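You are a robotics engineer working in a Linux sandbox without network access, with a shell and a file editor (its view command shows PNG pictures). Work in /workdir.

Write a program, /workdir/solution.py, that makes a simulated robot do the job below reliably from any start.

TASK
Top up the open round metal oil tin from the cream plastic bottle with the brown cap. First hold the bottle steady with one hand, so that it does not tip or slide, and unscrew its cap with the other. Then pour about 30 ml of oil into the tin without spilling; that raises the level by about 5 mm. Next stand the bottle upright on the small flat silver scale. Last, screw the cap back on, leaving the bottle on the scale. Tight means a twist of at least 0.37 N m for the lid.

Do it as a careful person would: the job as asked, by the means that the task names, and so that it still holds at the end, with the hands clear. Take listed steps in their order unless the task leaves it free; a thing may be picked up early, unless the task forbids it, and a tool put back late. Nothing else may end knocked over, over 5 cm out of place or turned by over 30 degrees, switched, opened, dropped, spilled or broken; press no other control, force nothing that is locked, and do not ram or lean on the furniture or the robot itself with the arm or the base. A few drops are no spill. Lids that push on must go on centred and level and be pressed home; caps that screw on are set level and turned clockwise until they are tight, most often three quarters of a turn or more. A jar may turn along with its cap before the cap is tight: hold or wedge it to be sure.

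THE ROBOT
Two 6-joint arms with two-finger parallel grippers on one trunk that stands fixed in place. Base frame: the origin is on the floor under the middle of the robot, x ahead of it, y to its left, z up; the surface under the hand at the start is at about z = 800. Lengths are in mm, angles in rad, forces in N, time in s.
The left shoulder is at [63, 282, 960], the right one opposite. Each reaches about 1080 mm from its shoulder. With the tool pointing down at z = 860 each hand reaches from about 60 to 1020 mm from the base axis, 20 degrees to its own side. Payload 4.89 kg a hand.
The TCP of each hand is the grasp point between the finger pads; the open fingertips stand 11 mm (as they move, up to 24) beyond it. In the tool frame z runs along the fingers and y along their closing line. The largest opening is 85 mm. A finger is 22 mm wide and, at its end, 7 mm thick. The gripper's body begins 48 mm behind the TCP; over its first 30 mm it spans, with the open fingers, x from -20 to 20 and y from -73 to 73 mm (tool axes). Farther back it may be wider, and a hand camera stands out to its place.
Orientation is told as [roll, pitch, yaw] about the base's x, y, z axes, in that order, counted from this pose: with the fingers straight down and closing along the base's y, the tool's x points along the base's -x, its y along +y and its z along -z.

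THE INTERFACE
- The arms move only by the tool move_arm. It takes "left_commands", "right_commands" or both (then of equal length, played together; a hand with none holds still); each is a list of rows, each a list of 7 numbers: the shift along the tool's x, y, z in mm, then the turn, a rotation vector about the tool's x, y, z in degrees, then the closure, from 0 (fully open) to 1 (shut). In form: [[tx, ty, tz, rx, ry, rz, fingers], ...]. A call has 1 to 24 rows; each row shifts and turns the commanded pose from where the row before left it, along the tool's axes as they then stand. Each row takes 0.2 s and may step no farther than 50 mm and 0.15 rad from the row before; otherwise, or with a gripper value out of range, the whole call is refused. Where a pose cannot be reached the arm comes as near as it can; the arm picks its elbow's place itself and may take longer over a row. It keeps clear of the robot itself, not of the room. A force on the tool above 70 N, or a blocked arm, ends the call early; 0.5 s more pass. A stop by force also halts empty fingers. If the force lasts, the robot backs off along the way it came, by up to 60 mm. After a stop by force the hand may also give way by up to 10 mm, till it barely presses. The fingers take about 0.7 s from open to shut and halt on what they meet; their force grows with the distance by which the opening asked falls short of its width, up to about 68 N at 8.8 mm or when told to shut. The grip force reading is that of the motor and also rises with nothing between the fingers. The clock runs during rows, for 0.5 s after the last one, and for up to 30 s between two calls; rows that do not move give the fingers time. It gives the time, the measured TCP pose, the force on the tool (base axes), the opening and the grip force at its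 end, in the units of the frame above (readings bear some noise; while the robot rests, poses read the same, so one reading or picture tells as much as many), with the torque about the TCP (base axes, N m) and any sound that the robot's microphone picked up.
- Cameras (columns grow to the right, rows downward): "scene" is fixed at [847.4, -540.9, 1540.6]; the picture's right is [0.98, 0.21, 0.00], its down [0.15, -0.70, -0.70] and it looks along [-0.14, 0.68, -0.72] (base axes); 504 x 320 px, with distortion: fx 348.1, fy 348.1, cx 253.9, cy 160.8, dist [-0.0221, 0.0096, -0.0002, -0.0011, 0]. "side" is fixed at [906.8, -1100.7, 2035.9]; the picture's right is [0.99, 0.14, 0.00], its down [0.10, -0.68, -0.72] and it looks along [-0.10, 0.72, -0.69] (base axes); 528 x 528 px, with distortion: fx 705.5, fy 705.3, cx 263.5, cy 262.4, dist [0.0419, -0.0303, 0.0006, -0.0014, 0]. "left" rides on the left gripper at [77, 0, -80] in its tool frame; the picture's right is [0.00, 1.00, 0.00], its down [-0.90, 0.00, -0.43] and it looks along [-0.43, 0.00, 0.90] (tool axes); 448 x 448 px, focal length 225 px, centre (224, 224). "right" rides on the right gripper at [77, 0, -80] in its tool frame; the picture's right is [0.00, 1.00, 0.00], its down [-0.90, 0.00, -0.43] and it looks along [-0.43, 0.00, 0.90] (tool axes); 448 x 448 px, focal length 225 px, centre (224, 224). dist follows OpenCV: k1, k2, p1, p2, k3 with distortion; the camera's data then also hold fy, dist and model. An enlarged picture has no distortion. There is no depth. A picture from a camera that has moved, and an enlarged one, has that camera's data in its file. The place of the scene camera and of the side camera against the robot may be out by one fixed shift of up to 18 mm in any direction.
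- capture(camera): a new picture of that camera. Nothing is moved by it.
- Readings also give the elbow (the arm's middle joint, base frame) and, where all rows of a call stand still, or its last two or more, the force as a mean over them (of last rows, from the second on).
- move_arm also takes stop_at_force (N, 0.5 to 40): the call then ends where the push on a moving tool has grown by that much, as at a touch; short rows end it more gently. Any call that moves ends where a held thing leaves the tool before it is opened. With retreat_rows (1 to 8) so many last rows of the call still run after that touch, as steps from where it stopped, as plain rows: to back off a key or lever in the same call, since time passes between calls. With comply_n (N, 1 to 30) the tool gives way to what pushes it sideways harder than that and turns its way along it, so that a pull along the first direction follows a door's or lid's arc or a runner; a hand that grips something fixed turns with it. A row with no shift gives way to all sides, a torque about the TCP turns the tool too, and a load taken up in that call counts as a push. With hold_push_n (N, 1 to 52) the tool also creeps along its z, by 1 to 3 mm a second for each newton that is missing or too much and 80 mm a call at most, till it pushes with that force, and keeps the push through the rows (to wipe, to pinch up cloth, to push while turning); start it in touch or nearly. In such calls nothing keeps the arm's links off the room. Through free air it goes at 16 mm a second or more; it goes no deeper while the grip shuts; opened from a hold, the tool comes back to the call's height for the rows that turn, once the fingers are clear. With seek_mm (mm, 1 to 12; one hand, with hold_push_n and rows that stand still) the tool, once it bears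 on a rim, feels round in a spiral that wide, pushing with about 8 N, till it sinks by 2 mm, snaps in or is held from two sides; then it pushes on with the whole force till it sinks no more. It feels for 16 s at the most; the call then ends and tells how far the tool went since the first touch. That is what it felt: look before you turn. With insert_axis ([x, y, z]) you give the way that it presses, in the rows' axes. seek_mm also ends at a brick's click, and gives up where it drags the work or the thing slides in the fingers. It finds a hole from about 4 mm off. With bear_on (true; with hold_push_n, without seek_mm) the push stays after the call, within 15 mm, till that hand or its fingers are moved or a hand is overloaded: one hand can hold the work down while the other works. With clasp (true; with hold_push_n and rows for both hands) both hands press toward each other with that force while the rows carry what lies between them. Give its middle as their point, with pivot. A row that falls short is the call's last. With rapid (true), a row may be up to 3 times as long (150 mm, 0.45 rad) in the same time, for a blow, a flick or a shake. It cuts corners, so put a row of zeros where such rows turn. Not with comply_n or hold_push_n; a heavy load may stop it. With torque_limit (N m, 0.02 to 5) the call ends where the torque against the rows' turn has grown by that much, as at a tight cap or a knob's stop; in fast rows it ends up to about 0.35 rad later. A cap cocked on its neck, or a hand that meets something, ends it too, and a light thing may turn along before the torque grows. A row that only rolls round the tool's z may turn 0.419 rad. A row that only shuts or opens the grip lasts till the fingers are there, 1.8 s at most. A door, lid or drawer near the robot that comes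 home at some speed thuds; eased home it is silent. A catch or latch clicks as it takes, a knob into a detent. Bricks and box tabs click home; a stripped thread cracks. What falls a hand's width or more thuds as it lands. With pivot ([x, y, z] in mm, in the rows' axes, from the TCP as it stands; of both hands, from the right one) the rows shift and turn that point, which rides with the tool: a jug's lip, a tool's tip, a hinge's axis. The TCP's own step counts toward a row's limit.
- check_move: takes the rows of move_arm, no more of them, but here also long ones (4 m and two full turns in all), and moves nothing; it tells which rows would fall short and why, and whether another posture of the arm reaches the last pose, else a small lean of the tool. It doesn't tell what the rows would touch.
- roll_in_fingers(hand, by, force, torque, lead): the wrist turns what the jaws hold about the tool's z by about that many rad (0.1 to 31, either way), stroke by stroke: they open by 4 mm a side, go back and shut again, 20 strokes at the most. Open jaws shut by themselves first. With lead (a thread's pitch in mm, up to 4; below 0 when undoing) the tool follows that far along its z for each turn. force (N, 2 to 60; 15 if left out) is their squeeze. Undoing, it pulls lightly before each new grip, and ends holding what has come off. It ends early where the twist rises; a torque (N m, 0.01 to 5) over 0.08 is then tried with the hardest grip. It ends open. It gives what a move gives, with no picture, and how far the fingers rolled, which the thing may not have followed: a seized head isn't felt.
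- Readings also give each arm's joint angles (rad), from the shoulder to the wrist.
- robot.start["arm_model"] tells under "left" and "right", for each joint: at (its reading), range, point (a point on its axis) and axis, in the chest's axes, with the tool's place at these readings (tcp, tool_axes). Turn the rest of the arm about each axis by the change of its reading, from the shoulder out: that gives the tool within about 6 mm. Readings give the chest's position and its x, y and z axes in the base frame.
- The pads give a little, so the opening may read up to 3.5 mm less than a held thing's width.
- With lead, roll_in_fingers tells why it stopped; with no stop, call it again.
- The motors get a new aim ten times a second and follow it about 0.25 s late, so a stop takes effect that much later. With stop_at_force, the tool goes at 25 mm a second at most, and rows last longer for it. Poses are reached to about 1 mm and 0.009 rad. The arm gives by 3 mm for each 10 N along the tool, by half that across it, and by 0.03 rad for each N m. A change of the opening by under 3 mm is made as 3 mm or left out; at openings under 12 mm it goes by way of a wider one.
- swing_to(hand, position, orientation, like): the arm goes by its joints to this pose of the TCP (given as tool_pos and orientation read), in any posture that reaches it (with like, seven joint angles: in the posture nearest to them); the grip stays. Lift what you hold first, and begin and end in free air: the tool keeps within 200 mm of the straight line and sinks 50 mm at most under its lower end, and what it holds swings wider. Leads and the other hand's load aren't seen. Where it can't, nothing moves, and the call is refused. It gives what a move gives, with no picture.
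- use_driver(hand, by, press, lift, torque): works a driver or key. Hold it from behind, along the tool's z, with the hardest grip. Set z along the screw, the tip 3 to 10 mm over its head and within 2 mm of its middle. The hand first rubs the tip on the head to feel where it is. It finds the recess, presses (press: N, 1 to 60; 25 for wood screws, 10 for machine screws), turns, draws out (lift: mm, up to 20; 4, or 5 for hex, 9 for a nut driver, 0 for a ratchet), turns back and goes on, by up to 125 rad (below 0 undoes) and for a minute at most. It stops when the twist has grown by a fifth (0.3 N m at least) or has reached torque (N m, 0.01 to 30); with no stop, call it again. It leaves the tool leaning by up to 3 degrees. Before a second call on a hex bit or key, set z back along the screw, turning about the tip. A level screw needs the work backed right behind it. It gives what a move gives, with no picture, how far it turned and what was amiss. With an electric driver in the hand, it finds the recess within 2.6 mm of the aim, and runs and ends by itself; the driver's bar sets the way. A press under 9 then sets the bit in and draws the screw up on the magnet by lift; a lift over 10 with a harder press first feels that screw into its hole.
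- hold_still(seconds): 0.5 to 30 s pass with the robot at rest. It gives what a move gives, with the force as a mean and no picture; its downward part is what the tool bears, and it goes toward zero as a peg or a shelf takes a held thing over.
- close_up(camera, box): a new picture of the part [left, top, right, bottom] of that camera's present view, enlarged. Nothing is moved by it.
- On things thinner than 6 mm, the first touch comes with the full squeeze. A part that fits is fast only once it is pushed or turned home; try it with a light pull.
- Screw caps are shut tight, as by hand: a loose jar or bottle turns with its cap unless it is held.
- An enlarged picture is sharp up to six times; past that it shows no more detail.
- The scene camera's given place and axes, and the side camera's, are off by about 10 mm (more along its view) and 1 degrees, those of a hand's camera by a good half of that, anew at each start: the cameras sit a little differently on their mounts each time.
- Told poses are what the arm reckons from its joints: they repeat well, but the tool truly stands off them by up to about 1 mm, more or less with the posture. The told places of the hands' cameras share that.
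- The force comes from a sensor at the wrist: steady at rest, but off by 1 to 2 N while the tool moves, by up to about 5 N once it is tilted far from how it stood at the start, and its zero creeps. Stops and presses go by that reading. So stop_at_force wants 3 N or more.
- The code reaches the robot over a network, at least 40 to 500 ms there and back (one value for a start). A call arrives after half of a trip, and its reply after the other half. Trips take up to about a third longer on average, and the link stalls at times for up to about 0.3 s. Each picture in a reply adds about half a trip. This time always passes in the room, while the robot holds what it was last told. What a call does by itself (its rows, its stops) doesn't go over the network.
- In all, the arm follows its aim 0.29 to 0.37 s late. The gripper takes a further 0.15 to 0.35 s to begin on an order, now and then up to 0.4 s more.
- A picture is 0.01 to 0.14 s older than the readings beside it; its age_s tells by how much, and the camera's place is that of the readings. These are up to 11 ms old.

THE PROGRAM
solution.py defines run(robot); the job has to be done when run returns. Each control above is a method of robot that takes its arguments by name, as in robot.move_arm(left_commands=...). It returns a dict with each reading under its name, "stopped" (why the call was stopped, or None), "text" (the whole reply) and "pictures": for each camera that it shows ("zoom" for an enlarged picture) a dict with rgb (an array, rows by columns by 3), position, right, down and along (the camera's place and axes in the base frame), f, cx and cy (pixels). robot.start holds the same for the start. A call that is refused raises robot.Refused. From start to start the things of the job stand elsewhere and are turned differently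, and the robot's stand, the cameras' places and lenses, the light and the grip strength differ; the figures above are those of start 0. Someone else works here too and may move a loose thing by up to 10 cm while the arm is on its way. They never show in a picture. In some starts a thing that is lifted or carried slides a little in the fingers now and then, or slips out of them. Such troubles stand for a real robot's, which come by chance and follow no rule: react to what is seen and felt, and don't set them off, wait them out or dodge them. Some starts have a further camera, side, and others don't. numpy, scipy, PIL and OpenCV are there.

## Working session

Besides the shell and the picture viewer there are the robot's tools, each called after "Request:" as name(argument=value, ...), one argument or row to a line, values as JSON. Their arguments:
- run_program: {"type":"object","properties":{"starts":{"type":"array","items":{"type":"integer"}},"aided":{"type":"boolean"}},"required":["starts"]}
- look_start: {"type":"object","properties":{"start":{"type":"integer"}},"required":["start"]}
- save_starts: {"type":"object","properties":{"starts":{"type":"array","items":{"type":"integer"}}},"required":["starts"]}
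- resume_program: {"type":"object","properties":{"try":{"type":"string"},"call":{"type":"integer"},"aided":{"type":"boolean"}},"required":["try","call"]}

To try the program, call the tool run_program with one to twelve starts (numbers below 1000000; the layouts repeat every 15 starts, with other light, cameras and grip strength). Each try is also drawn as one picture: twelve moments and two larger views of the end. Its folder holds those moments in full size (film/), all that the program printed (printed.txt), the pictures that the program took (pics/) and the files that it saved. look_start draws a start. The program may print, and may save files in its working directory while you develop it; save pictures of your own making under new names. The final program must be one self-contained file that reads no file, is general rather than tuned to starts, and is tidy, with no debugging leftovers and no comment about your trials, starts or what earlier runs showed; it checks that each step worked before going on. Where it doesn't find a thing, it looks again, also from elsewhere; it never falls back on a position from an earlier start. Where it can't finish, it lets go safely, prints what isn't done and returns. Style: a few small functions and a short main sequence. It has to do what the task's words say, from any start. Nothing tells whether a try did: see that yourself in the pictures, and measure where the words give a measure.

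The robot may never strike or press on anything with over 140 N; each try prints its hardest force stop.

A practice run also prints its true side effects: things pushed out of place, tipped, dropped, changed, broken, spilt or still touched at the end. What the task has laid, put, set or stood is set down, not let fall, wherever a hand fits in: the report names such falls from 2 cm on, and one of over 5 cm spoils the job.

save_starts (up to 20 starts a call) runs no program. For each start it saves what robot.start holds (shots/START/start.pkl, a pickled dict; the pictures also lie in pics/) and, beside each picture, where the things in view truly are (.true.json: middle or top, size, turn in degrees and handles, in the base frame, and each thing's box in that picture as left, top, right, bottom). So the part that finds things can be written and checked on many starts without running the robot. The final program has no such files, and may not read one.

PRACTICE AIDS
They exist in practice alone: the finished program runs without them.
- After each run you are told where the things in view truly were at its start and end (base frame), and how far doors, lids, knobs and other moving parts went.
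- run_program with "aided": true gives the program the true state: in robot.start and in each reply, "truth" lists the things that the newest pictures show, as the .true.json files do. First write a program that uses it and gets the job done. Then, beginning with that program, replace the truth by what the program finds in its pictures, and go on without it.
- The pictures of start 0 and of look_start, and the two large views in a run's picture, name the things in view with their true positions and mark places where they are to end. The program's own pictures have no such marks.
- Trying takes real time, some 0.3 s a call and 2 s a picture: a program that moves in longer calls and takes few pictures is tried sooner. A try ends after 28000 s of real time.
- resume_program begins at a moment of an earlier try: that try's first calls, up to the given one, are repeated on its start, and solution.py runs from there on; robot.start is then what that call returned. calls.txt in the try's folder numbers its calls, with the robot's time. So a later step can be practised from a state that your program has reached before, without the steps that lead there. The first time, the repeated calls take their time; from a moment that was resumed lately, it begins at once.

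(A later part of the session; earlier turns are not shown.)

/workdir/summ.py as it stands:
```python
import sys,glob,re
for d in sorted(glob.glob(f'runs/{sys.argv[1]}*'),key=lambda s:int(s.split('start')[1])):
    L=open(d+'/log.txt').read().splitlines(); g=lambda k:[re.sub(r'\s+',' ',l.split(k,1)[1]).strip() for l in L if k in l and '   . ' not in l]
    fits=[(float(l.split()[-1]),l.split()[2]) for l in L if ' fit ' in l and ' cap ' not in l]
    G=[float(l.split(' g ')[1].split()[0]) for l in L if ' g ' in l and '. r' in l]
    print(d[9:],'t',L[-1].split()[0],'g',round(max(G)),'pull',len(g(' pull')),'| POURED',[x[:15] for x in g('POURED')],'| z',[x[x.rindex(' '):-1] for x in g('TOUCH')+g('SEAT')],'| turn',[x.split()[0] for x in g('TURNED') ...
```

Request:
run_program(
  starts=[101,123454,246815,41,42,43,44,45,46,47,48,49],
)

```text
start 101: the program ran to its end; ended at 407 s after 254 calls; force stops 0; side effects: none; picture: runs/021_start101/film.png
truly, at the start (base frame, mm): bottle of rust guard oil middle [756.0, 87.0, 879.0], turned 138.0 degrees; open oil tin middle [751.0, 218.0, 820.0], turned 108.0 degrees; small parts scale pan top [853.0, -100.0, 818.0], turned -90.0 degrees; lid middle [756.0, 87.0, 953.0], turned 138.0 degrees; cleaning sponge middle [540.0, -180.0, 816.0]; spanner middle [693.0, -120.0, 804.0], turned -89.0 degrees; small parts scale tare button middle [749.0, -155.0, 819.0], slid to -0.0 (shut 0.0, open 2.0); round boring tool bit middle [517.0, -15.0, 806.0], turned -90.0 degrees; steel parts tray middle [450.0, 145.0, 817.0], turned -90.0 degrees; round boring tool bit middle [427.0, -15.0, 806.0], turned -90.0 degrees; small parts scale middle [835.0, -100.0, 809.0], turned -90.0 degrees; nozzle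 of the short torch neck middle [710.0, -483.0, 809.0], turned -148.0 degrees; oiling brush middle [500.0, -500.0, 808.0], turned -90.0 degrees; nozzle of the long torch neck middle [696.0, -510.0, 809.0], turned -128.0 degrees
truly, at the end (base frame, mm): bottle of rust guard oil middle [844.0, -97.0, 897.0], turned 131.0 degrees; open oil tin middle [751.0, 218.0, 820.0], turned 108.0 degrees; small parts scale pan top [853.0, -100.0, 818.0], turned -90.0 degrees; lid middle [844.0, -97.0, 972.0], turned -134.0 degrees; small parts scale tare button middle [749.0, -155.0, 819.0], slid to -0.0 (shut 0.0, open 2.0); small parts scale middle [835.0, -100.0, 809.0], turned -90.0 degrees; spanner middle [693.0, -120.0, 804.0], turned -89.0 degrees; cleaning sponge middle [540.0, -180.0, 816.0]; round boring tool bit middle [517.0, -15.0, 806.0], turned -90.0 degrees; nozzle of the short torch neck middle [710.0, -483.0, 809.0], turned -148.0 degrees; short torch neck middle [743.0, -501.0, 809.0], turned -148.0 degrees; round boring tool bit middle [427.0, -15.0, 806.0], turned -90.0 degrees; oiling brush middle [500.0, -500.0, 808.0], turned -90.0 degrees; feed bracket with lead screw middle [924.0, -396.0, 845.0], turned 10.0 degrees; bag of torch necks and nozzles middle [764.0, -511.0, 805.0]; long torch neck middle [744.0, -527.0, 809.0], turned -128.0 degrees
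truly, parts that move: small parts scale tare button slides from 0 (shut) to 2 (open) mm: -0 at the start, -0 to -0 on the way, -0 at the end; lead screw turns from 0 (shut) to -24840 (open) degrees: -0 at the start, -0 to -0 on the way, -0 at the end; bearing ring of the feed bracket turns from 0 (shut) to 360 (open) degrees: 0 at the start, 0 to 0 on the way, 0 at the end; wing nut of the short-handled threaded sleeve turns from -1440 (shut) to 7743 (open) degrees: -0.3 at the start, -0.3 to -0.3 on the way, -0.3 at the end

start 123454: the program ran to its end; ended at 339 s after 245 calls; force stops 0; side effects: none; picture: runs/021_start123454/film.png
truly, at the start (base frame, mm): bottle of rust guard oil middle [809.0, 127.0, 879.0], turned 141.0 degrees; open oil tin middle [813.0, 241.0, 820.0], turned 85.0 degrees; small parts scale pan top [903.0, -100.0, 818.0], turned -90.0 degrees; round boring tool bit middle [477.0, -15.0, 806.0], turned -90.0 degrees; round boring tool bit middle [567.0, -15.0, 806.0], turned -90.0 degrees; cleaning sponge middle [590.0, -180.0, 816.0]; lid middle [809.0, 127.0, 953.0], turned 141.0 degrees; steel parts tray middle [500.0, 145.0, 817.0], turned -90.0 degrees
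truly, at the end (base frame, mm): bottle of rust guard oil middle [891.0, -98.0, 897.0], turned 133.0 degrees; open oil tin middle [813.0, 241.0, 820.0], turned 85.0 degrees; small parts scale pan top [903.0, -100.0, 818.0], turned -90.0 degrees; lid middle [891.0, -98.0, 972.0], turned 169.0 degrees; small parts scale tare button middle [799.0, -155.0, 819.0], slid to -0.0 (shut 0.0, open 2.0); small parts scale middle [885.0, -100.0, 809.0], turned -90.0 degrees; spanner middle [743.0, -120.0, 804.0], turned -89.0 degrees; cleaning sponge middle [590.0, -180.0, 816.0]; round boring tool bit middle [567.0, -15.0, 806.0], turned -90.0 degrees; nozzle of the short torch neck middle [760.0, -482.0, 809.0], turned -148.0 degrees; nozzle of the long torch neck middle [746.0, -510.0, 809.0], turned -128.0 degrees; round boring tool bit middle [477.0, -15.0, 806.0], turned -90.0 degrees; short torch neck middle [793.0, -501.0, 809.0], turned -148.0 degrees; steel parts tray middle [500.0, 145.0, 817.0], turned -90.0 degrees; bag of torch necks and nozzles middle [814.0, -511.0, 805.0]; long torch neck middle [794.0, -527.0, 809.0], turned -128.0 degrees
truly, parts that move: small parts scale tare button slides from 0 (shut) to 2 (open) mm: -0 at the start, -0 to -0 on the way, -0 at the end; bearing ring of the feed bracket turns from 0 (shut) to 360 (open) degrees: 0 at the start, 0 to 0 on the way, 0 at the end; wing nut of the short-handled threaded sleeve turns from -1440 (shut) to 7743 (open) degrees: -0.3 at the start, -0.3 to -0.3 on the way, -0.3 at the end; lead screw turns from 0 (shut) to -24840 (open) degrees: -0 at the start, -0 to -0 on the way, -0 at the end

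start 246815: the program ran to its end; ended at 348 s after 241 calls; force stops 0; side effects: none; picture: runs/021_start246815/film.png
truly, at the start (base frame, mm): bottle of rust guard oil middle [789.0, 53.0, 879.0], turned -107.0 degrees; open oil tin middle [942.0, 131.0, 820.0], turned 132.0 degrees; small parts scale pan top [953.0, -100.0, 818.0], turned -90.0 degrees; cleaning sponge middle [640.0, -180.0, 816.0]; steel parts tray middle [550.0, 145.0, 817.0], turned -90.0 degrees; round boring tool bit middle [527.0, -15.0, 806.0], turned -90.0 degrees; lid middle [789.0, 53.0, 953.0], turned -107.0 degrees; round boring tool bit middle [617.0, -15.0, 806.0], turned -90.0 degrees
truly, at the end (base frame, mm): bottle of rust guard oil middle [940.0, -97.0, 897.0], turned -107.0 degrees; open oil tin middle [942.0, 131.0, 820.0], turned 132.0 degrees; small parts scale pan top [953.0, -100.0, 818.0], turned -90.0 degrees; lid middle [940.0, -97.0, 972.0], turned -80.0 degrees; small parts scale tare button middle [849.0, -155.0, 819.0], slid to -0.0 (shut 0.0, open 2.0); small parts scale middle [935.0, -100.0, 809.0], turned -90.0 degrees; spanner middle [793.0, -120.0, 804.0], turned -89.0 degrees; cleaning sponge middle [640.0, -180.0, 816.0]; round boring tool bit middle [617.0, -15.0, 806.0], turned -90.0 degrees; oiling brush middle [600.0, -500.0, 808.0], turned -90.0 degrees; round boring tool bit middle [527.0, -15.0, 806.0], turned -90.0 degrees; nozzle of the short torch neck middle [810.0, -483.0, 809.0], turned -148.0 degrees; nozzle of the long torch neck middle [796.0, -510.0, 809.0], turned -128.0 degrees; steel parts tray middle [550.0, 145.0, 817.0], turned -90.0 degrees; short torch neck middle [843.0, -501.0, 809.0],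 turned -148.0 degrees; feed bracket with lead screw middle [1024.0, -396.0, 845.0], turned 10.0 degrees
truly, parts that move: small parts scale tare button slides from 0 (shut) to 2 (open) mm: -0 at the start, -0 to -0 on the way, -0 at the end; bearing ring of the feed bracket turns from 0 (shut) to 360 (open) degrees: 0 at the start, 0 to 0 on the way, 0 at the end; wing nut of the short-handled threaded sleeve turns from -1440 (shut) to 7743 (open) degrees: -0.3 at the start, -0.3 to -0.3 on the way, -0.3 at the end; lead screw turns from 0 (shut) to -24840 (open) degrees: -0 at the start, -0 to -0 on the way, -0 at the end

start 41: the program ran to its end; ended at 322 s after 246 calls; force stops 0; side effects: none; picture: runs/021_start41/film.png
truly, at the start (base frame, mm): bottle of rust guard oil middle [756.0, 87.0, 879.0], turned 138.0 degrees; open oil tin middle [751.0, 218.0, 820.0], turned 108.0 degrees; small parts scale pan top [853.0, -100.0, 818.0], turned -90.0 degrees; cleaning sponge middle [540.0, -180.0, 816.0]; lid middle [756.0, 87.0, 953.0], turned 138.0 degrees; steel parts tray middle [450.0, 145.0, 817.0], turned -90.0 degrees; round boring tool bit middle [517.0, -15.0, 806.0], turned -90.0 degrees; spanner middle [693.0, -120.0, 804.0], turned -89.0 degrees; round boring tool bit middle [427.0, -15.0, 806.0], turned -90.0 degrees; small parts scale tare button middle [749.0, -155.0, 819.0], slid to -0.0 (shut 0.0, open 2.0); small parts scale middle [835.0, -100.0, 809.0], turned -90.0 degrees
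truly, at the end (base frame, mm): bottle of rust guard oil middle [844.0, -95.0, 897.0], turned 131.0 degrees; open oil tin middle [751.0, 218.0, 820.0], turned 108.0 degrees; small parts scale pan top [853.0, -100.0, 818.0], turned -90.0 degrees; lid middle [844.0, -95.0, 972.0], turned 170.0 degrees; small parts scale middle [835.0, -100.0, 809.0], turned -90.0 degrees; small parts scale tare button middle [749.0, -155.0, 819.0], slid to -0.0 (shut 0.0, open 2.0); spanner middle [693.0, -120.0, 804.0], turned -89.0 degrees; cleaning sponge middle [540.0, -180.0, 816.0]; round boring tool bit middle [517.0, -15.0, 806.0], turned -90.0 degrees; nozzle of the short torch neck middle [710.0, -482.0, 809.0], turned -148.0 degrees; nozzle of the long torch neck middle [696.0, -510.0, 809.0], turned -128.0 degrees; short torch neck middle [743.0, -501.0, 809.0], turned -148.0 degrees; round boring tool bit middle [427.0, -15.0, 806.0], turned -90.0 degrees; oiling brush middle [500.0, -500.0, 808.0], turned -90.0 degrees; feed bracket with lead screw middle [924.0, -396.0, 845.0], turned 10.0 degrees; bag of torch necks and nozzles middle [764.0, -511.0, 805.0]
truly, parts that move: small parts scale tare button slides from 0 (shut) to 2 (open) mm: -0 at the start, -0 to -0 on the way, -0 at the end; bearing ring of the feed bracket turns from 0 (shut) to 360 (open) degrees: 0 at the start, 0 to 0 on the way, 0 at the end; wing nut of the short-handled threaded sleeve turns from -1440 (shut) to 7743 (open) degrees: -0.3 at the start, -0.3 to -0.3 on the way, -0.3 at the end; lead screw turns from 0 (shut) to -24840 (open) degrees: -0 at the start, -0 to -0 on the way, -0 at the end

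start 42: the program ran to its end; ended at 310 s after 264 calls; force stops 0; side effects: none; picture: runs/021_start42/film.png
truly, at the start (base frame, mm): bottle of rust guard oil middle [766.0, 200.0, 879.0], turned -103.0 degrees; open oil tin middle [875.0, 115.0, 820.0], turned -11.0 degrees; small parts scale pan top [903.0, -50.0, 818.0], turned -90.0 degrees; lid middle [766.0, 200.0, 953.0], turned -103.0 degrees; cleaning sponge middle [590.0, -130.0, 816.0]; steel parts tray middle [500.0, 195.0, 817.0], turned -90.0 degrees; round boring tool bit middle [567.0, 35.0, 806.0], turned -90.0 degrees; round boring tool bit middle [477.0, 35.0, 806.0], turned -90.0 degrees; spanner middle [743.0, -70.0, 804.0], turned -89.0 degrees; small parts scale tare button middle [799.0, -105.0, 819.0], slid to -0.0 (shut 0.0, open 2.0)
truly, at the end (base frame, mm): bottle of rust guard oil middle [892.0, -44.0, 897.0], turned -116.0 degrees; open oil tin middle [875.0, 115.0, 820.0], turned -11.0 degrees; small parts scale pan top [903.0, -50.0, 818.0], turned -90.0 degrees; lid middle [892.0, -44.0, 972.0], turned -79.0 degrees; small parts scale tare button middle [799.0, -105.0, 819.0], slid to -0.0 (shut 0.0, open 2.0); small parts scale middle [885.0, -50.0, 809.0], turned -90.0 degrees; spanner middle [743.0, -70.0, 804.0], turned -89.0 degrees; round boring tool bit middle [567.0, 35.0, 806.0], turned -90.0 degrees; cleaning sponge middle [590.0, -130.0, 816.0]; nozzle of the short torch neck middle [760.0, -432.0, 809.0], turned -148.0 degrees; oiling brush middle [550.0, -450.0, 808.0], turned -90.0 degrees; nozzle of the long torch neck middle [746.0, -460.0, 809.0], turned -128.0 degrees; short torch neck middle [793.0, -451.0, 809.0],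 turned -148.0 degrees; round boring tool bit middle [477.0, 35.0, 806.0], turned -90.0 degrees; bag of torch necks and nozzles middle [814.0, -461.0, 805.0]; long torch neck middle [794.0, -477.0, 809.0], turned -128.0 degrees
truly, parts that move: small parts scale tare button slides from 0 (shut) to 2 (open) mm: -0 at the start, -0 to -0 on the way, -0 at the end; lead screw turns from 0 (shut) to -24840 (open) degrees: -0 at the start, -0 to -0 on the way, -0 at the end; bearing ring of the feed bracket turns from 0 (shut) to 360 (open) degrees: 0 at the start, 0 to 0 on the way, 0 at the end; wing nut of the short-handled threaded sleeve turns from -1440 (shut) to 7743 (open) degrees: -0.3 at the start, -0.3 to -0.3 on the way, -0.3 at the end

start 43: the program ran to its end; ended at 325 s after 254 calls; force stops 0; side effects: none; picture: runs/021_start43/film.png
truly, at the start (base frame, mm): bottle of rust guard oil middle [754.0, 145.0, 879.0], turned -68.0 degrees; open oil tin middle [950.0, 159.0, 820.0], turned -72.0 degrees; small parts scale pan top [903.0, -100.0, 818.0], turned -90.0 degrees; cleaning sponge middle [590.0, -180.0, 816.0]; round boring tool bit middle [567.0, -15.0, 806.0], turned -90.0 degrees; round boring tool bit middle [477.0, -15.0, 806.0], turned -90.0 degrees; lid middle [754.0, 145.0, 953.0], turned -68.0 degrees; spanner middle [743.0, -120.0, 804.0], turned -89.0 degrees; small parts scale tare button middle [799.0, -155.0, 819.0], slid to -0.0 (shut 0.0, open 2.0); steel parts tray middle [500.0, 145.0, 817.0], turned -90.0 degrees
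truly, at the end (base frame, mm): bottle of rust guard oil middle [895.0, -98.0, 897.0], turned -78.0 degrees; open oil tin middle [950.0, 159.0, 820.0], turned -72.0 degrees; small parts scale pan top [903.0, -100.0, 818.0], turned -90.0 degrees; lid middle [895.0, -98.0, 972.0], turned -41.0 degrees; small parts scale tare button middle [799.0, -155.0, 819.0], slid to -0.0 (shut 0.0, open 2.0); small parts scale middle [885.0, -100.0, 809.0], turned -90.0 degrees; spanner middle [743.0, -120.0, 804.0], turned -89.0 degrees; cleaning sponge middle [590.0, -180.0, 816.0]; round boring tool bit middle [567.0, -15.0, 806.0], turned -90.0 degrees; nozzle of the short torch neck middle [760.0, -482.0, 809.0], turned -148.0 degrees; oiling brush middle [550.0, -500.0, 808.0], turned -90.0 degrees; nozzle of the long torch neck middle [746.0, -510.0, 809.0], turned -128.0 degrees; round boring tool bit middle [477.0, -15.0, 806.0], turned -90.0 degrees; short torch neck middle [793.0, -501.0, 809.0], turned -148.0 degrees; bag of torch necks and nozzles middle [814.0, -511.0, 805.0]; steel parts tray middle [500.0, 145.0, 817.0], turned -90.0 degrees
truly, parts that move: small parts scale tare button slides from 0 (shut) to 2 (open) mm: -0 at the start, -0 to -0 on the way, -0 at the end; bearing ring of the feed bracket turns from 0 (shut) to 360 (open) degrees: 0 at the start, 0 to 0 on the way, 0 at the end; wing nut of the short-handled threaded sleeve turns from -1440 (shut) to 7743 (open) degrees: -0.3 at the start, -0.3 to -0.3 on the way, -0.3 at the end; lead screw turns from 0 (shut) to -24840 (open) degrees: -0 at the start, -0 to -0 on the way, -0 at the end

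start 44: the program ran to its end; ended at 323 s after 244 calls; force stops 0; side effects: none; picture: runs/021_start44/film.png
truly, at the start (base frame, mm): bottle of rust guard oil middle [694.0, 245.0, 879.0], turned -138.0 degrees; open oil tin middle [844.0, 190.0, 820.0], turned 69.0 degrees; small parts scale pan top [853.0, -100.0, 818.0], turned -90.0 degrees; lid middle [694.0, 245.0, 953.0], turned -138.0 degrees; cleaning sponge middle [540.0, -180.0, 816.0]; round boring tool bit middle [517.0, -15.0, 806.0], turned -90.0 degrees; spanner middle [693.0, -120.0, 804.0], turned -89.0 degrees; round boring tool bit middle [427.0, -15.0, 806.0], turned -90.0 degrees; small parts scale tare button middle [749.0, -155.0, 819.0], slid to -0.0 (shut 0.0, open 2.0); steel parts tray middle [450.0, 145.0, 817.0], turned -90.0 degrees; small parts scale middle [835.0, -100.0, 809.0], turned -90.0 degrees
truly, at the end (base frame, mm): bottle of rust guard oil middle [843.0, -95.0, 897.0], turned -157.0 degrees; open oil tin middle [844.0, 190.0, 820.0], turned 69.0 degrees; small parts scale pan top [853.0, -100.0, 818.0], turned -90.0 degrees; lid middle [843.0, -95.0, 972.0], turned -117.0 degrees; small parts scale middle [835.0, -100.0, 809.0], turned -90.0 degrees; small parts scale tare button middle [749.0, -155.0, 819.0], slid to -0.0 (shut 0.0, open 2.0); spanner middle [693.0, -120.0, 804.0], turned -89.0 degrees; cleaning sponge middle [540.0, -180.0, 816.0]; round boring tool bit middle [517.0, -15.0, 806.0], turned -90.0 degrees; nozzle of the short torch neck middle [710.0, -482.0, 809.0], turned -148.0 degrees; nozzle of the long torch neck middle [696.0, -510.0, 809.0], turned -128.0 degrees; short torch neck middle [743.0, -501.0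, 809.0], turned -148.0 degrees; round boring tool bit middle [427.0, -15.0, 806.0], turned -90.0 degrees; oiling brush middle [500.0, -500.0, 808.0], turned -90.0 degrees; feed bracket with lead screw middle [924.0, -396.0, 845.0], turned 10.0 degrees; bag of torch necks and nozzles middle [764.0, -511.0, 805.0]
truly, parts that move: small parts scale tare button slides from 0 (shut) to 2 (open) mm: -0 at the start, -0 to -0 on the way, -0 at the end; bearing ring of the feed bracket turns from 0 (shut) to 360 (open) degrees: 0 at the start, 0 to 0 on the way, 0 at the end; wing nut of the short-handled threaded sleeve turns from -1440 (shut) to 7743 (open) degrees: -0.3 at the start, -0.3 to -0.3 on the way, -0.3 at the end; lead screw turns from 0 (shut) to -24840 (open) degrees: -0 at the start, -0 to -0 on the way, -0 at the end

start 45: the program ran to its end; ended at 350 s after 262 calls; force stops 0; side effects: none; picture: runs/021_start45/film.png
truly, at the start (base frame, mm): bottle of rust guard oil middle [812.0, 137.0, 879.0], turned 17.0 degrees; open oil tin middle [977.0, 118.0, 820.0], turned 131.0 degrees; small parts scale pan top [953.0, -100.0, 818.0], turned -90.0 degrees; lid middle [812.0, 137.0, 953.0], turned 17.0 degrees; cleaning sponge middle [640.0, -180.0, 816.0]; round boring tool bit middle [527.0, -15.0, 806.0], turned -90.0 degrees; round boring tool bit middle [617.0, -15.0, 806.0], turned -90.0 degrees; steel parts tray middle [550.0, 145.0, 817.0], turned -90.0 degrees; spanner middle [793.0, -120.0, 804.0], turned -89.0 degrees; small parts scale tare button middle [849.0, -155.0, 819.0], slid to -0.0 (shut 0.0, open 2.0)
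truly, at the end (base frame, mm): bottle of rust guard oil middle [940.0, -99.0, 897.0], turned 13.0 degrees; open oil tin middle [977.0, 118.0, 820.0], turned 131.0 degrees; small parts scale pan top [953.0, -100.0, 818.0], turned -90.0 degrees; lid middle [940.0, -99.0, 972.0], turned 42.0 degrees; small parts scale tare button middle [849.0, -155.0, 819.0], slid to -0.0 (shut 0.0, open 2.0); small parts scale middle [935.0, -100.0, 809.0], turned -90.0 degrees; spanner middle [793.0, -120.0, 804.0], turned -89.0 degrees; cleaning sponge middle [640.0, -180.0, 816.0]; round boring tool bit middle [617.0, -15.0, 806.0], turned -90.0 degrees; oiling brush middle [600.0, -500.0, 808.0], turned -90.0 degrees; round boring tool bit middle [527.0, -15.0, 806.0], turned -90.0 degrees; nozzle of the short torch neck middle [810.0, -483.0, 809.0], turned -148.0 degrees; nozzle of the long torch neck middle [796.0, -510.0, 809.0], turned -128.0 degrees; steel parts tray middle [550.0, 145.0, 817.0], turned -90.0 degrees; short torch neck middle [843.0, -501.0, 809.0], turned -148.0 degrees; feed bracket with lead screw middle [1024.0, -396.0, 845.0], turned 10.0 degrees
truly, parts that move: small parts scale tare button slides from 0 (shut) to 2 (open) mm: -0 at the start, -0 to -0 on the way, -0 at the end; bearing ring of the feed bracket turns from 0 (shut) to 360 (open) degrees: 0 at the start, 0 to 0 on the way, 0 at the end; wing nut of the short-handled threaded sleeve turns from -1440 (shut) to 7743 (open) degrees: -0.3 at the start, -0.3 to -0.3 on the way, -0.3 at the end; lead screw turns from 0 (shut) to -24840 (open) degrees: -0 at the start, -0 to -0 on the way, -0 at the end
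In pour_oil: the bottle slid in the fingers.

start 46: the program ran to its end; ended at 278 s after 256 calls; force stops 0; side effects: none; picture: runs/021_start46/film.png
truly, at the start (base frame, mm): bottle of rust guard oil middle [767.0, 81.0, 879.0], turned 151.0 degrees; open oil tin middle [954.0, 126.0, 820.0], turned -102.0 degrees; small parts scale pan top [903.0, -100.0, 818.0], turned -90.0 degrees; steel parts tray middle [500.0, 145.0, 817.0], turned -90.0 degrees; cleaning sponge middle [590.0, -180.0, 816.0]; lid middle [767.0, 81.0, 953.0], turned 151.0 degrees; round boring tool bit middle [567.0, -15.0, 806.0], turned -90.0 degrees; round boring tool bit middle [477.0, -15.0, 806.0], turned -90.0 degrees; spanner middle [743.0, -120.0, 804.0], turned -89.0 degrees; small parts scale tare button middle [799.0, -155.0, 819.0], slid to -0.0 (shut 0.0, open 2.0)
truly, at the end (base frame, mm): bottle of rust guard oil middle [895.0, -98.0, 897.0], turned 144.0 degrees; open oil tin middle [954.0, 126.0, 820.0], turned -102.0 degrees; small parts scale pan top [903.0, -100.0, 818.0], turned -90.0 degrees; lid middle [895.0, -98.0, 972.0], turned -177.0 degrees; small parts scale tare button middle [799.0, -155.0, 819.0], slid to -0.0 (shut 0.0, open 2.0); small parts scale middle [885.0, -100.0, 809.0], turned -90.0 degrees; spanner middle [743.0, -120.0, 804.0], turned -89.0 degrees; cleaning sponge middle [590.0, -180.0, 816.0]; round boring tool bit middle [567.0, -15.0, 806.0], turned -90.0 degrees; nozzle of the short torch neck middle [760.0, -483.0, 809.0], turned -148.0 degrees; oiling brush middle [550.0, -500.0, 808.0], turned -90.0 degrees; nozzle of the long torch neck middle [746.0, -510.0, 809.0], turned -128.0 degrees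; round boring tool bit middle [477.0, -15.0, 806.0], turned -90.0 degrees; short torch neck middle [793.0, -501.0, 809.0], turned -148.0 degrees; steel parts tray middle [500.0, 145.0, 817.0], turned -90.0 degrees; bag of torch necks and nozzles middle [814.0, -511.0, 805.0]
truly, parts that move: small parts scale tare button slides from 0 (shut) to 2 (open) mm: -0 at the start, -0 to -0 on the way, -0 at the end; bearing ring of the feed bracket turns from 0 (shut) to 360 (open) degrees: 0 at the start, 0 to 0 on the way, 0 at the end; wing nut of the short-handled threaded sleeve turns from -1440 (shut) to 7743 (open) degrees: -0.3 at the start, -0.3 to -0.3 on the way, -0.3 at the end; lead screw turns from 0 (shut) to -24840 (open) degrees: -0 at the start, -0 to -0 on the way, -0 at the end

start 47: the program ran to its end; ended at 271 s after 225 calls; force stops 0; side effects: oil bottle/cap on the floor; picture: runs/021_start47/film.png
truly, at the start (base frame, mm): bottle of rust guard oil middle [753.0, 194.0, 879.0], turned 131.0 degrees; open oil tin middle [870.0, 76.0, 820.0], turned 76.0 degrees; small parts scale pan top [903.0, -100.0, 818.0], turned -90.0 degrees; cleaning sponge middle [590.0, -180.0, 816.0]; lid middle [753.0, 194.0, 953.0], turned 131.0 degrees; round boring tool bit middle [567.0, -15.0, 806.0], turned -90.0 degrees; round boring tool bit middle [477.0, -15.0, 806.0], turned -90.0 degrees; steel parts tray middle [500.0, 145.0, 817.0], turned -90.0 degrees; spanner middle [743.0, -120.0, 804.0], turned -89.0 degrees; small parts scale tare button middle [799.0, -155.0, 819.0], slid to -0.0 (shut 0.0, open 2.0)
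truly, at the end (base frame, mm): bottle of rust guard oil middle [892.0, -98.0, 897.0], turned 111.0 degrees; open oil tin middle [870.0, 76.0, 820.0], turned 76.0 degrees; small parts scale pan top [903.0, -100.0, 818.0], turned -90.0 degrees; small parts scale tare button middle [799.0, -155.0, 819.0], slid to -0.0 (shut 0.0, open 2.0); small parts scale middle [885.0, -100.0, 809.0], turned -90.0 degrees; spanner middle [743.0, -120.0, 804.0], turned -89.0 degrees; cleaning sponge middle [590.0, -180.0, 816.0]; round boring tool bit middle [567.0, -15.0, 806.0], turned -90.0 degrees; nozzle of the short torch neck middle [760.0, -483.0, 809.0], turned -148.0 degrees; oiling brush middle [550.0, -500.0, 808.0], turned -90.0 degrees; nozzle of the long torch neck middle [746.0, -510.0, 809.0], turned -128.0 degrees; round boring tool bit middle [477.0, -15.0, 806.0], turned -90.0 degrees; short torch neck middle [793.0, -501.0, 809.0], turned -148.0 degrees; steel parts tray middle [500.0, 145.0, 817.0], turned -90.0 degrees; bag of torch necks and nozzles middle [814.0, -511.0, 805.0]; long torch neck middle [794.0, -527.0, 809.0], turned -128.0 degrees
truly, parts that move: small parts scale tare button slides from 0 (shut) to 2 (open) mm: -0 at the start, -0 to -0 on the way, -0 at the end; bearing ring of the feed bracket turns from 0 (shut) to 360 (open) degrees: 0 at the start, 0 to 0 on the way, 0 at the end; wing nut of the short-handled threaded sleeve turns from -1440 (shut) to 7743 (open) degrees: -0.3 at the start, -0.3 to -0.3 on the way, -0.3 at the end
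In stand_on_scale: stopped in row 1 (right hand): the held thing left the tool; the commanded pose is now the measured one.
In screw_cap_on: the cap was lost.
In screw_cap_on: the cap was lost.
In screw_cap_on: the cap was lost.
In screw_cap_on: the cap was lost.
In screw_cap_on: the cap was lost.
Stopped: screw_cap_on did not work. Not done: screw_cap_on, let_go.

start 48: the program ran to its end; ended at 305 s after 250 calls; force stops 0; side effects: none; picture: runs/021_start48/film.png
truly, at the start (base frame, mm): bottle of rust guard oil middle [620.0, -144.0, 879.0], turned 25.0 degrees; open oil tin middle [810.0, 184.0, 820.0], turned 55.0 degrees; small parts scale pan top [903.0, -150.0, 818.0], turned -90.0 degrees; lid middle [620.0, -144.0, 953.0], turned 25.0 degrees; steel parts tray middle [500.0, 95.0, 817.0], turned -90.0 degrees; cleaning sponge middle [590.0, -230.0, 816.0]; round boring tool bit middle [567.0, -65.0, 806.0], turned -90.0 degrees; round boring tool bit middle [477.0, -65.0, 806.0], turned -90.0 degrees; oiling brush middle [550.0, -550.0, 808.0], turned -90.0 degrees; spanner middle [743.0, -170.0, 804.0], turned -89.0 degrees
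truly, at the end (base frame, mm): bottle of rust guard oil middle [895.0, -147.0, 897.0], turned 41.0 degrees; open oil tin middle [810.0, 184.0, 820.0], turned 55.0 degrees; small parts scale pan top [903.0, -150.0, 818.0], turned -90.0 degrees; lid middle [895.0, -147.0, 972.0], turned 70.0 degrees; small parts scale middle [885.0, -150.0, 809.0], turned -90.0 degrees; small parts scale tare button middle [799.0, -205.0, 819.0], slid to -0.0 (shut 0.0, open 2.0); spanner middle [743.0, -170.0, 804.0], turned -89.0 degrees; cleaning sponge middle [590.0, -230.0, 816.0]; round boring tool bit middle [567.0, -65.0, 806.0], turned -90.0 degrees; round boring tool bit middle [477.0, -65.0, 806.0], turned -90.0 degrees; nozzle of the short torch neck middle [760.0, -533.0, 809.0], turned -148.0 degrees; oiling brush middle [550.0, -550.0, 808.0], turned -90.0 degrees; steel parts tray middle [500.0, 95.0, 817.0], turned -90.0 degrees; nozzle of the long torch neck middle [746.0, -560.0, 809.0], turned -128.0 degrees; short torch neck middle [793.0, -551.0, 809.0], turned -148.0 degrees; feed bracket with lead screw middle [974.0, -446.0, 845.0], turned 10.0 degrees
truly, parts that move: small parts scale tare button slides from 0 (shut) to 2 (open) mm: -0 at the start, -0 to -0 on the way, -0 at the end; bearing ring of the feed bracket turns from 0 (shut) to 360 (open) degrees: 0 at the start, 0 to 0 on the way, 0 at the end; wing nut of the short-handled threaded sleeve turns from -1440 (shut) to 7743 (open) degrees: -0.3 at the start, -0.3 to -0.3 on the way, -0.3 at the end; lead screw turns from 0 (shut) to -24840 (open) degrees: -0 at the start, -0 to -0 on the way, -0 at the end

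start 49: the program ran to its end; ended at 234 s after 239 calls; force stops 0; side effects: none; picture: runs/021_start49/film.png
truly, at the start (base frame, mm): bottle of rust guard oil middle [809.0, 127.0, 879.0], turned 141.0 degrees; open oil tin middle [813.0, 241.0, 820.0], turned 85.0 degrees; small parts scale pan top [903.0, -100.0, 818.0], turned -90.0 degrees; cleaning sponge middle [590.0, -180.0, 816.0]; steel parts tray middle [500.0, 145.0, 817.0], turned -90.0 degrees; round boring tool bit middle [567.0, -15.0, 806.0], turned -90.0 degrees; spanner middle [743.0, -120.0, 804.0], turned -89.0 degrees; round boring tool bit middle [477.0, -15.0, 806.0], turned -90.0 degrees; small parts scale tare button middle [799.0, -155.0, 819.0], slid to -0.0 (shut 0.0, open 2.0); lid middle [809.0, 127.0, 953.0], turned 141.0 degrees; small parts scale middle [885.0, -100.0, 809.0], turned -90.0 degrees; oiling brush middle [550.0, -500.0, 808.0], turned -90.0 degrees
truly, at the end (base frame, mm): bottle of rust guard oil middle [892.0, -95.0, 897.0], turned 133.0 degrees; open oil tin middle [813.0, 241.0, 820.0], turned 85.0 degrees; small parts scale pan top [903.0, -100.0, 818.0], turned -90.0 degrees; small parts scale tare button middle [799.0, -155.0, 819.0], slid to -0.0 (shut 0.0, open 2.0); small parts scale middle [885.0, -100.0, 809.0], turned -90.0 degrees; spanner middle [743.0, -120.0, 804.0], turned -89.0 degrees; lid middle [631.0, -112.0, 808.0], turned -54.0 degrees; cleaning sponge middle [590.0, -180.0, 816.0]; round boring tool bit middle [567.0, -15.0, 806.0], turned -90.0 degrees; nozzle of the short torch neck middle [760.0, -483.0, 809.0], turned -148.0 degrees; oiling brush middle [550.0, -500.0, 808.0], turned -90.0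 degrees; nozzle of the long torch neck middle [746.0, -510.0, 809.0], turned -128.0 degrees; round boring tool bit middle [477.0, -15.0, 806.0], turned -90.0 degrees; short torch neck middle [793.0, -501.0, 809.0], turned -148.0 degrees; steel parts tray middle [500.0, 145.0, 817.0], turned -90.0 degrees; bag of torch necks and nozzles middle [814.0, -511.0, 805.0]
truly, parts that move: small parts scale tare button slides from 0 (shut) to 2 (open) mm: -0 at the start, -0 to -0 on the way, -0 at the end; bearing ring of the feed bracket turns from 0 (shut) to 360 (open) degrees: 0 at the start, 0 to 0 on the way, 0 at the end; wing nut of the short-handled threaded sleeve turns from -1440 (shut) to 7743 (open) degrees: -0.3 at the start, -0.3 to -0.3 on the way, -0.3 at the end
In screw_cap_on: stopped in row 4 (right hand): the held thing left the tool; the commanded pose is now the measured one.
In screw_cap_on: the cap was lost.
In screw_cap_on: the cap was lost.
In screw_cap_on: the cap was lost.
In screw_cap_on: the cap was lost.
Stopped: screw_cap_on did not work. Not done: screw_cap_on, let_go.
```

```bash
cd /workdir && python summ.py 021 | cut -c1-420; for s in 101 123454 246815 41 42 43 44 45 46 47 48 49; do echo -n "$s: "; grep -h "SLID\|INHAND" runs/021_start$s/log.txt | awk '{$1="";printf "%s |",$0}'; echo; done; for s in 47 49; do grep -n -B6 -A3 "left the tool; the comma $" runs/021_start$s/log.txt | cut -c1-170; done
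```

```text
start41 t 321.1 g 71 pull 5 | POURED ['34.6 91'] | z [' 11.23', ' 2.13'] | turn ['253'] | T ['[0.24 0.31 0.39 0.4 0.5 0.54] -0.05'] | low []  
start42 t 309.9 g 69 pull 5 | POURED ['29.7 92'] | z [' 3.87', ' 4.17'] | turn ['254'] | T ['[0.44 0.51 0.54 0.61 0.64] 0.02'] | low []  
start43 t 324.2 g 76 pull 5 | POURED ['29.8 92'] | z [' ', ' '] | turn ['257'] | T ['[0.47 0.48 0.54 0.57 0.63] 0.0'] | low []  
start44 t 321.8 g 72 pull 5 | POURED ['29.5 93'] | z [' 4.24', ' 4.14'] | turn ['254'] | T ['[0.39 0.44 0.48 0.52 0.61] -0.01'] | low []  
start45 t 348.9 g 68 pull 5 | POURED ['28.3 90'] | z [' 5.54', ' -1.46'] | turn ['255'] | T ['[0.33 0.37 0.41 0.48 0.52 0.58] -0.04'] | low [(0.56, '1'), (0.09, '11'), (0.27, '12')]  ['the bottle slid in the fingers']
start46 t 277.2 g 60 pull 5 | POURED ['31.0 94'] | z [' 14.06', ' 4.66'] | turn ['254'] | T ['[0.34 0.39 0.45 0.5 0.54] -0.05'] | low []  
start47 t 271.2 g 60 pull 5 | POURED ['31.9 92'] | z [] | turn [] | T [] | low [] ['screw_cap_on did not work'] ['stopped in row 1 (right hand): the held thing left the tool; the commanded pose is now the measured one', 'the cap was lost', 'the cap was lost', 'the cap was lost', 'the cap was lost', 'the cap was lost']
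start48 t 304.4 g 79 pull 5 | POURED ['31.7 93'] | z [' 4.91', ' 5.11'] | turn ['255'] | T ['[0.39 0.43 0.5 0.53 0.59 0.65] 0.02'] | low []  
start49 t 233.8 g 75 pull 5 | POURED ['32.3 92'] | z [] | turn [] | T [] | low [] ['screw_cap_on did not work'] ['stopped in row 4 (right hand): the held thing left the tool; the commanded pose is now the measured one', 'the cap was lost', 'the cap was lost', 'the cap was lost', 'the cap was lost']
start101 t 405.7 g 65 pull 6 | POURED ['30.7 94'] | z [' 13.86', ' 4.46'] | turn ['255'] | T ['[0.43 0.43 0.48 0.51 0.58 0.65] -0.01'] | low [(0.56, '1')]  
start123454 t 338.2 g 69 pull 5 | POURED ['37.1 91'] | z [' 0.37', ' -0.53'] | turn ['255'] | T ['[0.43 0.44 0.5 0.56 0.63] -0.01'] | low []  
start246815 t 346.8 g 72 pull 5 | POURED ['30.2 93'] | z [' 11.85', ' 2.05'] | turn ['254'] | T ['[0.42 0.47 0.52 0.57 0.63] 0.01'] | low []  
101:  INHAND [ 1.92 0.28 10.09] | SLID [-0.26 1.34 0.27] True | SLID2 [array([-8.58, 0.03, -6.37])] |
123454:  INHAND [ 0.44 0.14 10.79] | SLID [-4.28 0.9 -3.48] True | SLID2 [array([-0.16, -0.46, 0.02])] |
246815:  INHAND [-1.19 0.69 11.55] | SLID [-1.16 1.26 -1.66] True | SLID2 [array([-0.57, -0.07, 0.61])] |
41:  INHAND [-1.24 -0.28 11.57] | SLID [-1.06 -1.02 -0.56] True | SLID2 [array([0.79, 0.99, 0.76])] |
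42:  INHAND [ 0.87 0. 10.6 ] | SLID [-0.48 0.5 -1.5 ] True | SLID2 [array([0.29, 0.2 , 0.96])] |
43:  INHAND [-0.75 0.28 11.36] | SLID [-0.31 -0.4 1.23] True | SLID2 [array([ 0.3 , 0.48, -0.21])] |
44:  INHAND [ 0.31 -0.69 10.86] | SLID [ 0.5 -0.49 -0.57] True | SLID2 [array([-0.43, 0.23, 0.16])] |
45:  INHAND [-0.57 -0.28 11.27] | SLID [0. 0. 0.] False | SLID [ 0.88 1.07 -0.03] True | SLID2 [array([-0.62, 0.04, 0.44])] |
46:  INHAND [-0.55 -0.28 11.25] | SLID [0.65 0.23 0.52] True | SLID2 [array([-0.45, -0.84, 0.16])] |
47:  INHAND [-1.15 -0. 11.54] | SLID [-0.12 1.13 -0.18] True | SLID2 [array([-1.76, 1.16, -3.2 ])] |
48:  INHAND [-0.64 -0. 11.3 ] | SLID [-9.45 -0.43 -5.29] True | SLID2 [array([-2.08, -0.14, -1.99])] |
49:  INHAND [-0.11 0.14 11.05] | SLID [-6.94 1.38 -2.95] True | SLID2 [array([-2.8 , -0.67, -1.87])] |
```

```bash
cd /workdir && for s in 47 49; do n=$(grep -n "left the tool" runs/021_start$s/log.txt | head -1 | cut -d: -f1); sed -n "$((n-7)),$((n+2))p" runs/021_start$s/log.txt | cut -c1-190; echo; done; for s in 41 123454 42; do grep "POUR" runs/021_start$s/log.txt | awk '{printf "%s:%s/%s/%s  ",$1,$3,$4,$5}'; echo; echo; done
```

```text
 204.2 POURED 31.9 92
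 208.0       . l [866.2 191.8 949.1] F [-1.9 -2.6  2.5] T [0.09 0.49 0.26] w 54.8 g 56.0  
 208.0    fit 12 left bottle's collar [862.68 189.31 864.83] d [-3.38 -1.35 -1.19] 0.86
 208.0 SLID2 [array([-1.76,  1.16, -3.2 ])]
 211.0       . r [796.  -26.3 984.6] F [-0.16 -0.02  0.38] T [ 0.05 -0.06  0.1 ] w 29.2 g 60.0  
 213.9       . r [ 640.1 -279.6 1099.8] F [ 0.1  0.5 -0.3] T [-0.07 -0.07  0.04] w 28.8 g 0.5  
 213.9 == stand_on_scale
 214.6       . l [866.  191.4 950.1] F [-2.1 -2.2  2. ] T [0.07 0.44 0.19] w 54.8 g 56.2 stopped in row 1 (right hand): the held thing left the tool; the comma {'heard': 'thud'}
 214.6 AGAIN stopped in row 1 (right hand): the held thing left the tool; the commanded pose is now the measured one
 215.7       . r [ 640.3 -279.2 1100.1] F [-0.28  0.73  0.04] T [-0.1  -0.12  0.  ] w 0.0 g 47.8  {'heard': 'thud'}

 202.1       . l [890.3 -94.7 909.6] F [0.  2.5 0.2] T [-0.13  0.   -0.26] w 53.6 g 69.4 stopped in row 24 (left hand): the force on the tool changed by as muc 
 203.3       . l [890.3 -94.7 909.6] F [-0.16  2.56 -0.1 ] T [-0.1   0.04 -0.25] w 66.4 g 0.1  
 203.3    fit 15 left bottle's collar [891.08 -95.45 818.57] d [ 0.9  -1.2   0.57] 0.95
 204.6       . l [890.5 -94.5 901.1] F [0.2 2.3 0. ] T [-0.09  0.03 -0.26] w 66.4 g 0.0  
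 207.1       . l [890.7 -95.3 901.6] F [0.03 2.49 0.18] T [-0.1   0.08 -0.24] w 53.6 g 72.9  
 207.1 == screw_cap_on
 208.0       . r [ 639.7 -279.3 1101. ] F [ 0.77 -0.7  -0.08] T [0.13 0.13 0.  ] w 29.2 g 74.9  
 209.6       . r [ 742.  -205.6 1070.5] F [ 0.5 -1.1 -0.4] T [ 0.18  0.07 -0.01] w 0.0 g 38.8 stopped in row 4 (right hand): the held thing left the tool; the comma {'heard': 'thud'}
 209.6 AGAIN stopped in row 4 (right hand): the held thing left the tool; the commanded pose is now the measured one
 210.6       . r [ 741.9 -205.8 1070.5] F [ 0.17 -1.2  -0.23] T [ 0.2   0.04 -0.01] w 0.0 g 38.9  

164.5:83.6/-0.1/0.5  171.9:88.1/4.1/2.9  173.3:88.1/6.2/1.5  174.8:88.1/9.6/2.3  176.3:88.1/11.2/1.0  177.8:88.6/12.6/1.0  179.2:89.1/15.4/2.0  180.7:89.1/17.8/1.6  182.1:89.1/19.0/0.9  183.6:89.6/20.7/1.1  185.1:90.1/23.5/1.8  186.6:90.1/27.3/2.6  188.2:90.1/28.7/0.8  189.6:90.6/30.6/1.3  191.1:90.6/31.6/0.7  192.5:91.1/35.6/2.8  197.1:34.6/91/  

156.0:73.9/0.1/0.5  174.5:86.9/2.3/1.8  176.0:86.9/4.5/1.5  177.5:86.9/5.9/0.9  179.0:87.4/8.0/1.4  180.5:87.4/9.5/1.0  182.1:87.9/11.2/1.1  183.6:88.4/14.9/2.4  185.1:88.4/17.5/1.8  187.5:88.4/19.9/1.0  189.9:88.9/22.6/1.1  191.4:89.4/24.7/1.4  192.9:89.4/27.9/2.1  194.4:89.4/30.0/1.4  197.4:90.4/31.5/0.6  198.9:90.9/36.1/3.0  203.7:37.1/91/  

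121.5:51.0/0.5/0.6  123.8:53.5/0.7/0.8  129.4:62.0/0.8/0.8  131.7:64.5/0.5/0.5  136.3:70.7/0.8/0.7  142.0:77.2/0.6/0.5  144.3:78.9/0.5/0.5  146.6:80.6/0.7/0.7  152.3:85.1/0.6/0.4  155.7:87.6/0.6/0.4  157.9:89.1/0.7/0.5  159.1:89.6/3.7/2.5  160.2:89.6/4.9/1.1  161.3:90.1/7.4/2.2  162.5:90.1/7.9/0.4  163.6:90.6/11.2/3.0  164.8:90.6/14.3/2.6  165.9:90.6/15.4/1.0  167.0:91.1/16.8/1.3  168.2:91.1/19.3/2.1  169.3:91.1/19.9/0.5  170.5:91.6/23.1/2.7  171.7:91.6/24.3/1.0  172.8:92.1/26.5/2.0  174.0:92.1/29.3/2.3  175.1:92.1/30.7/1.2  176.2:92.1/32.0/1.2  180.3:29.7/92/  
```

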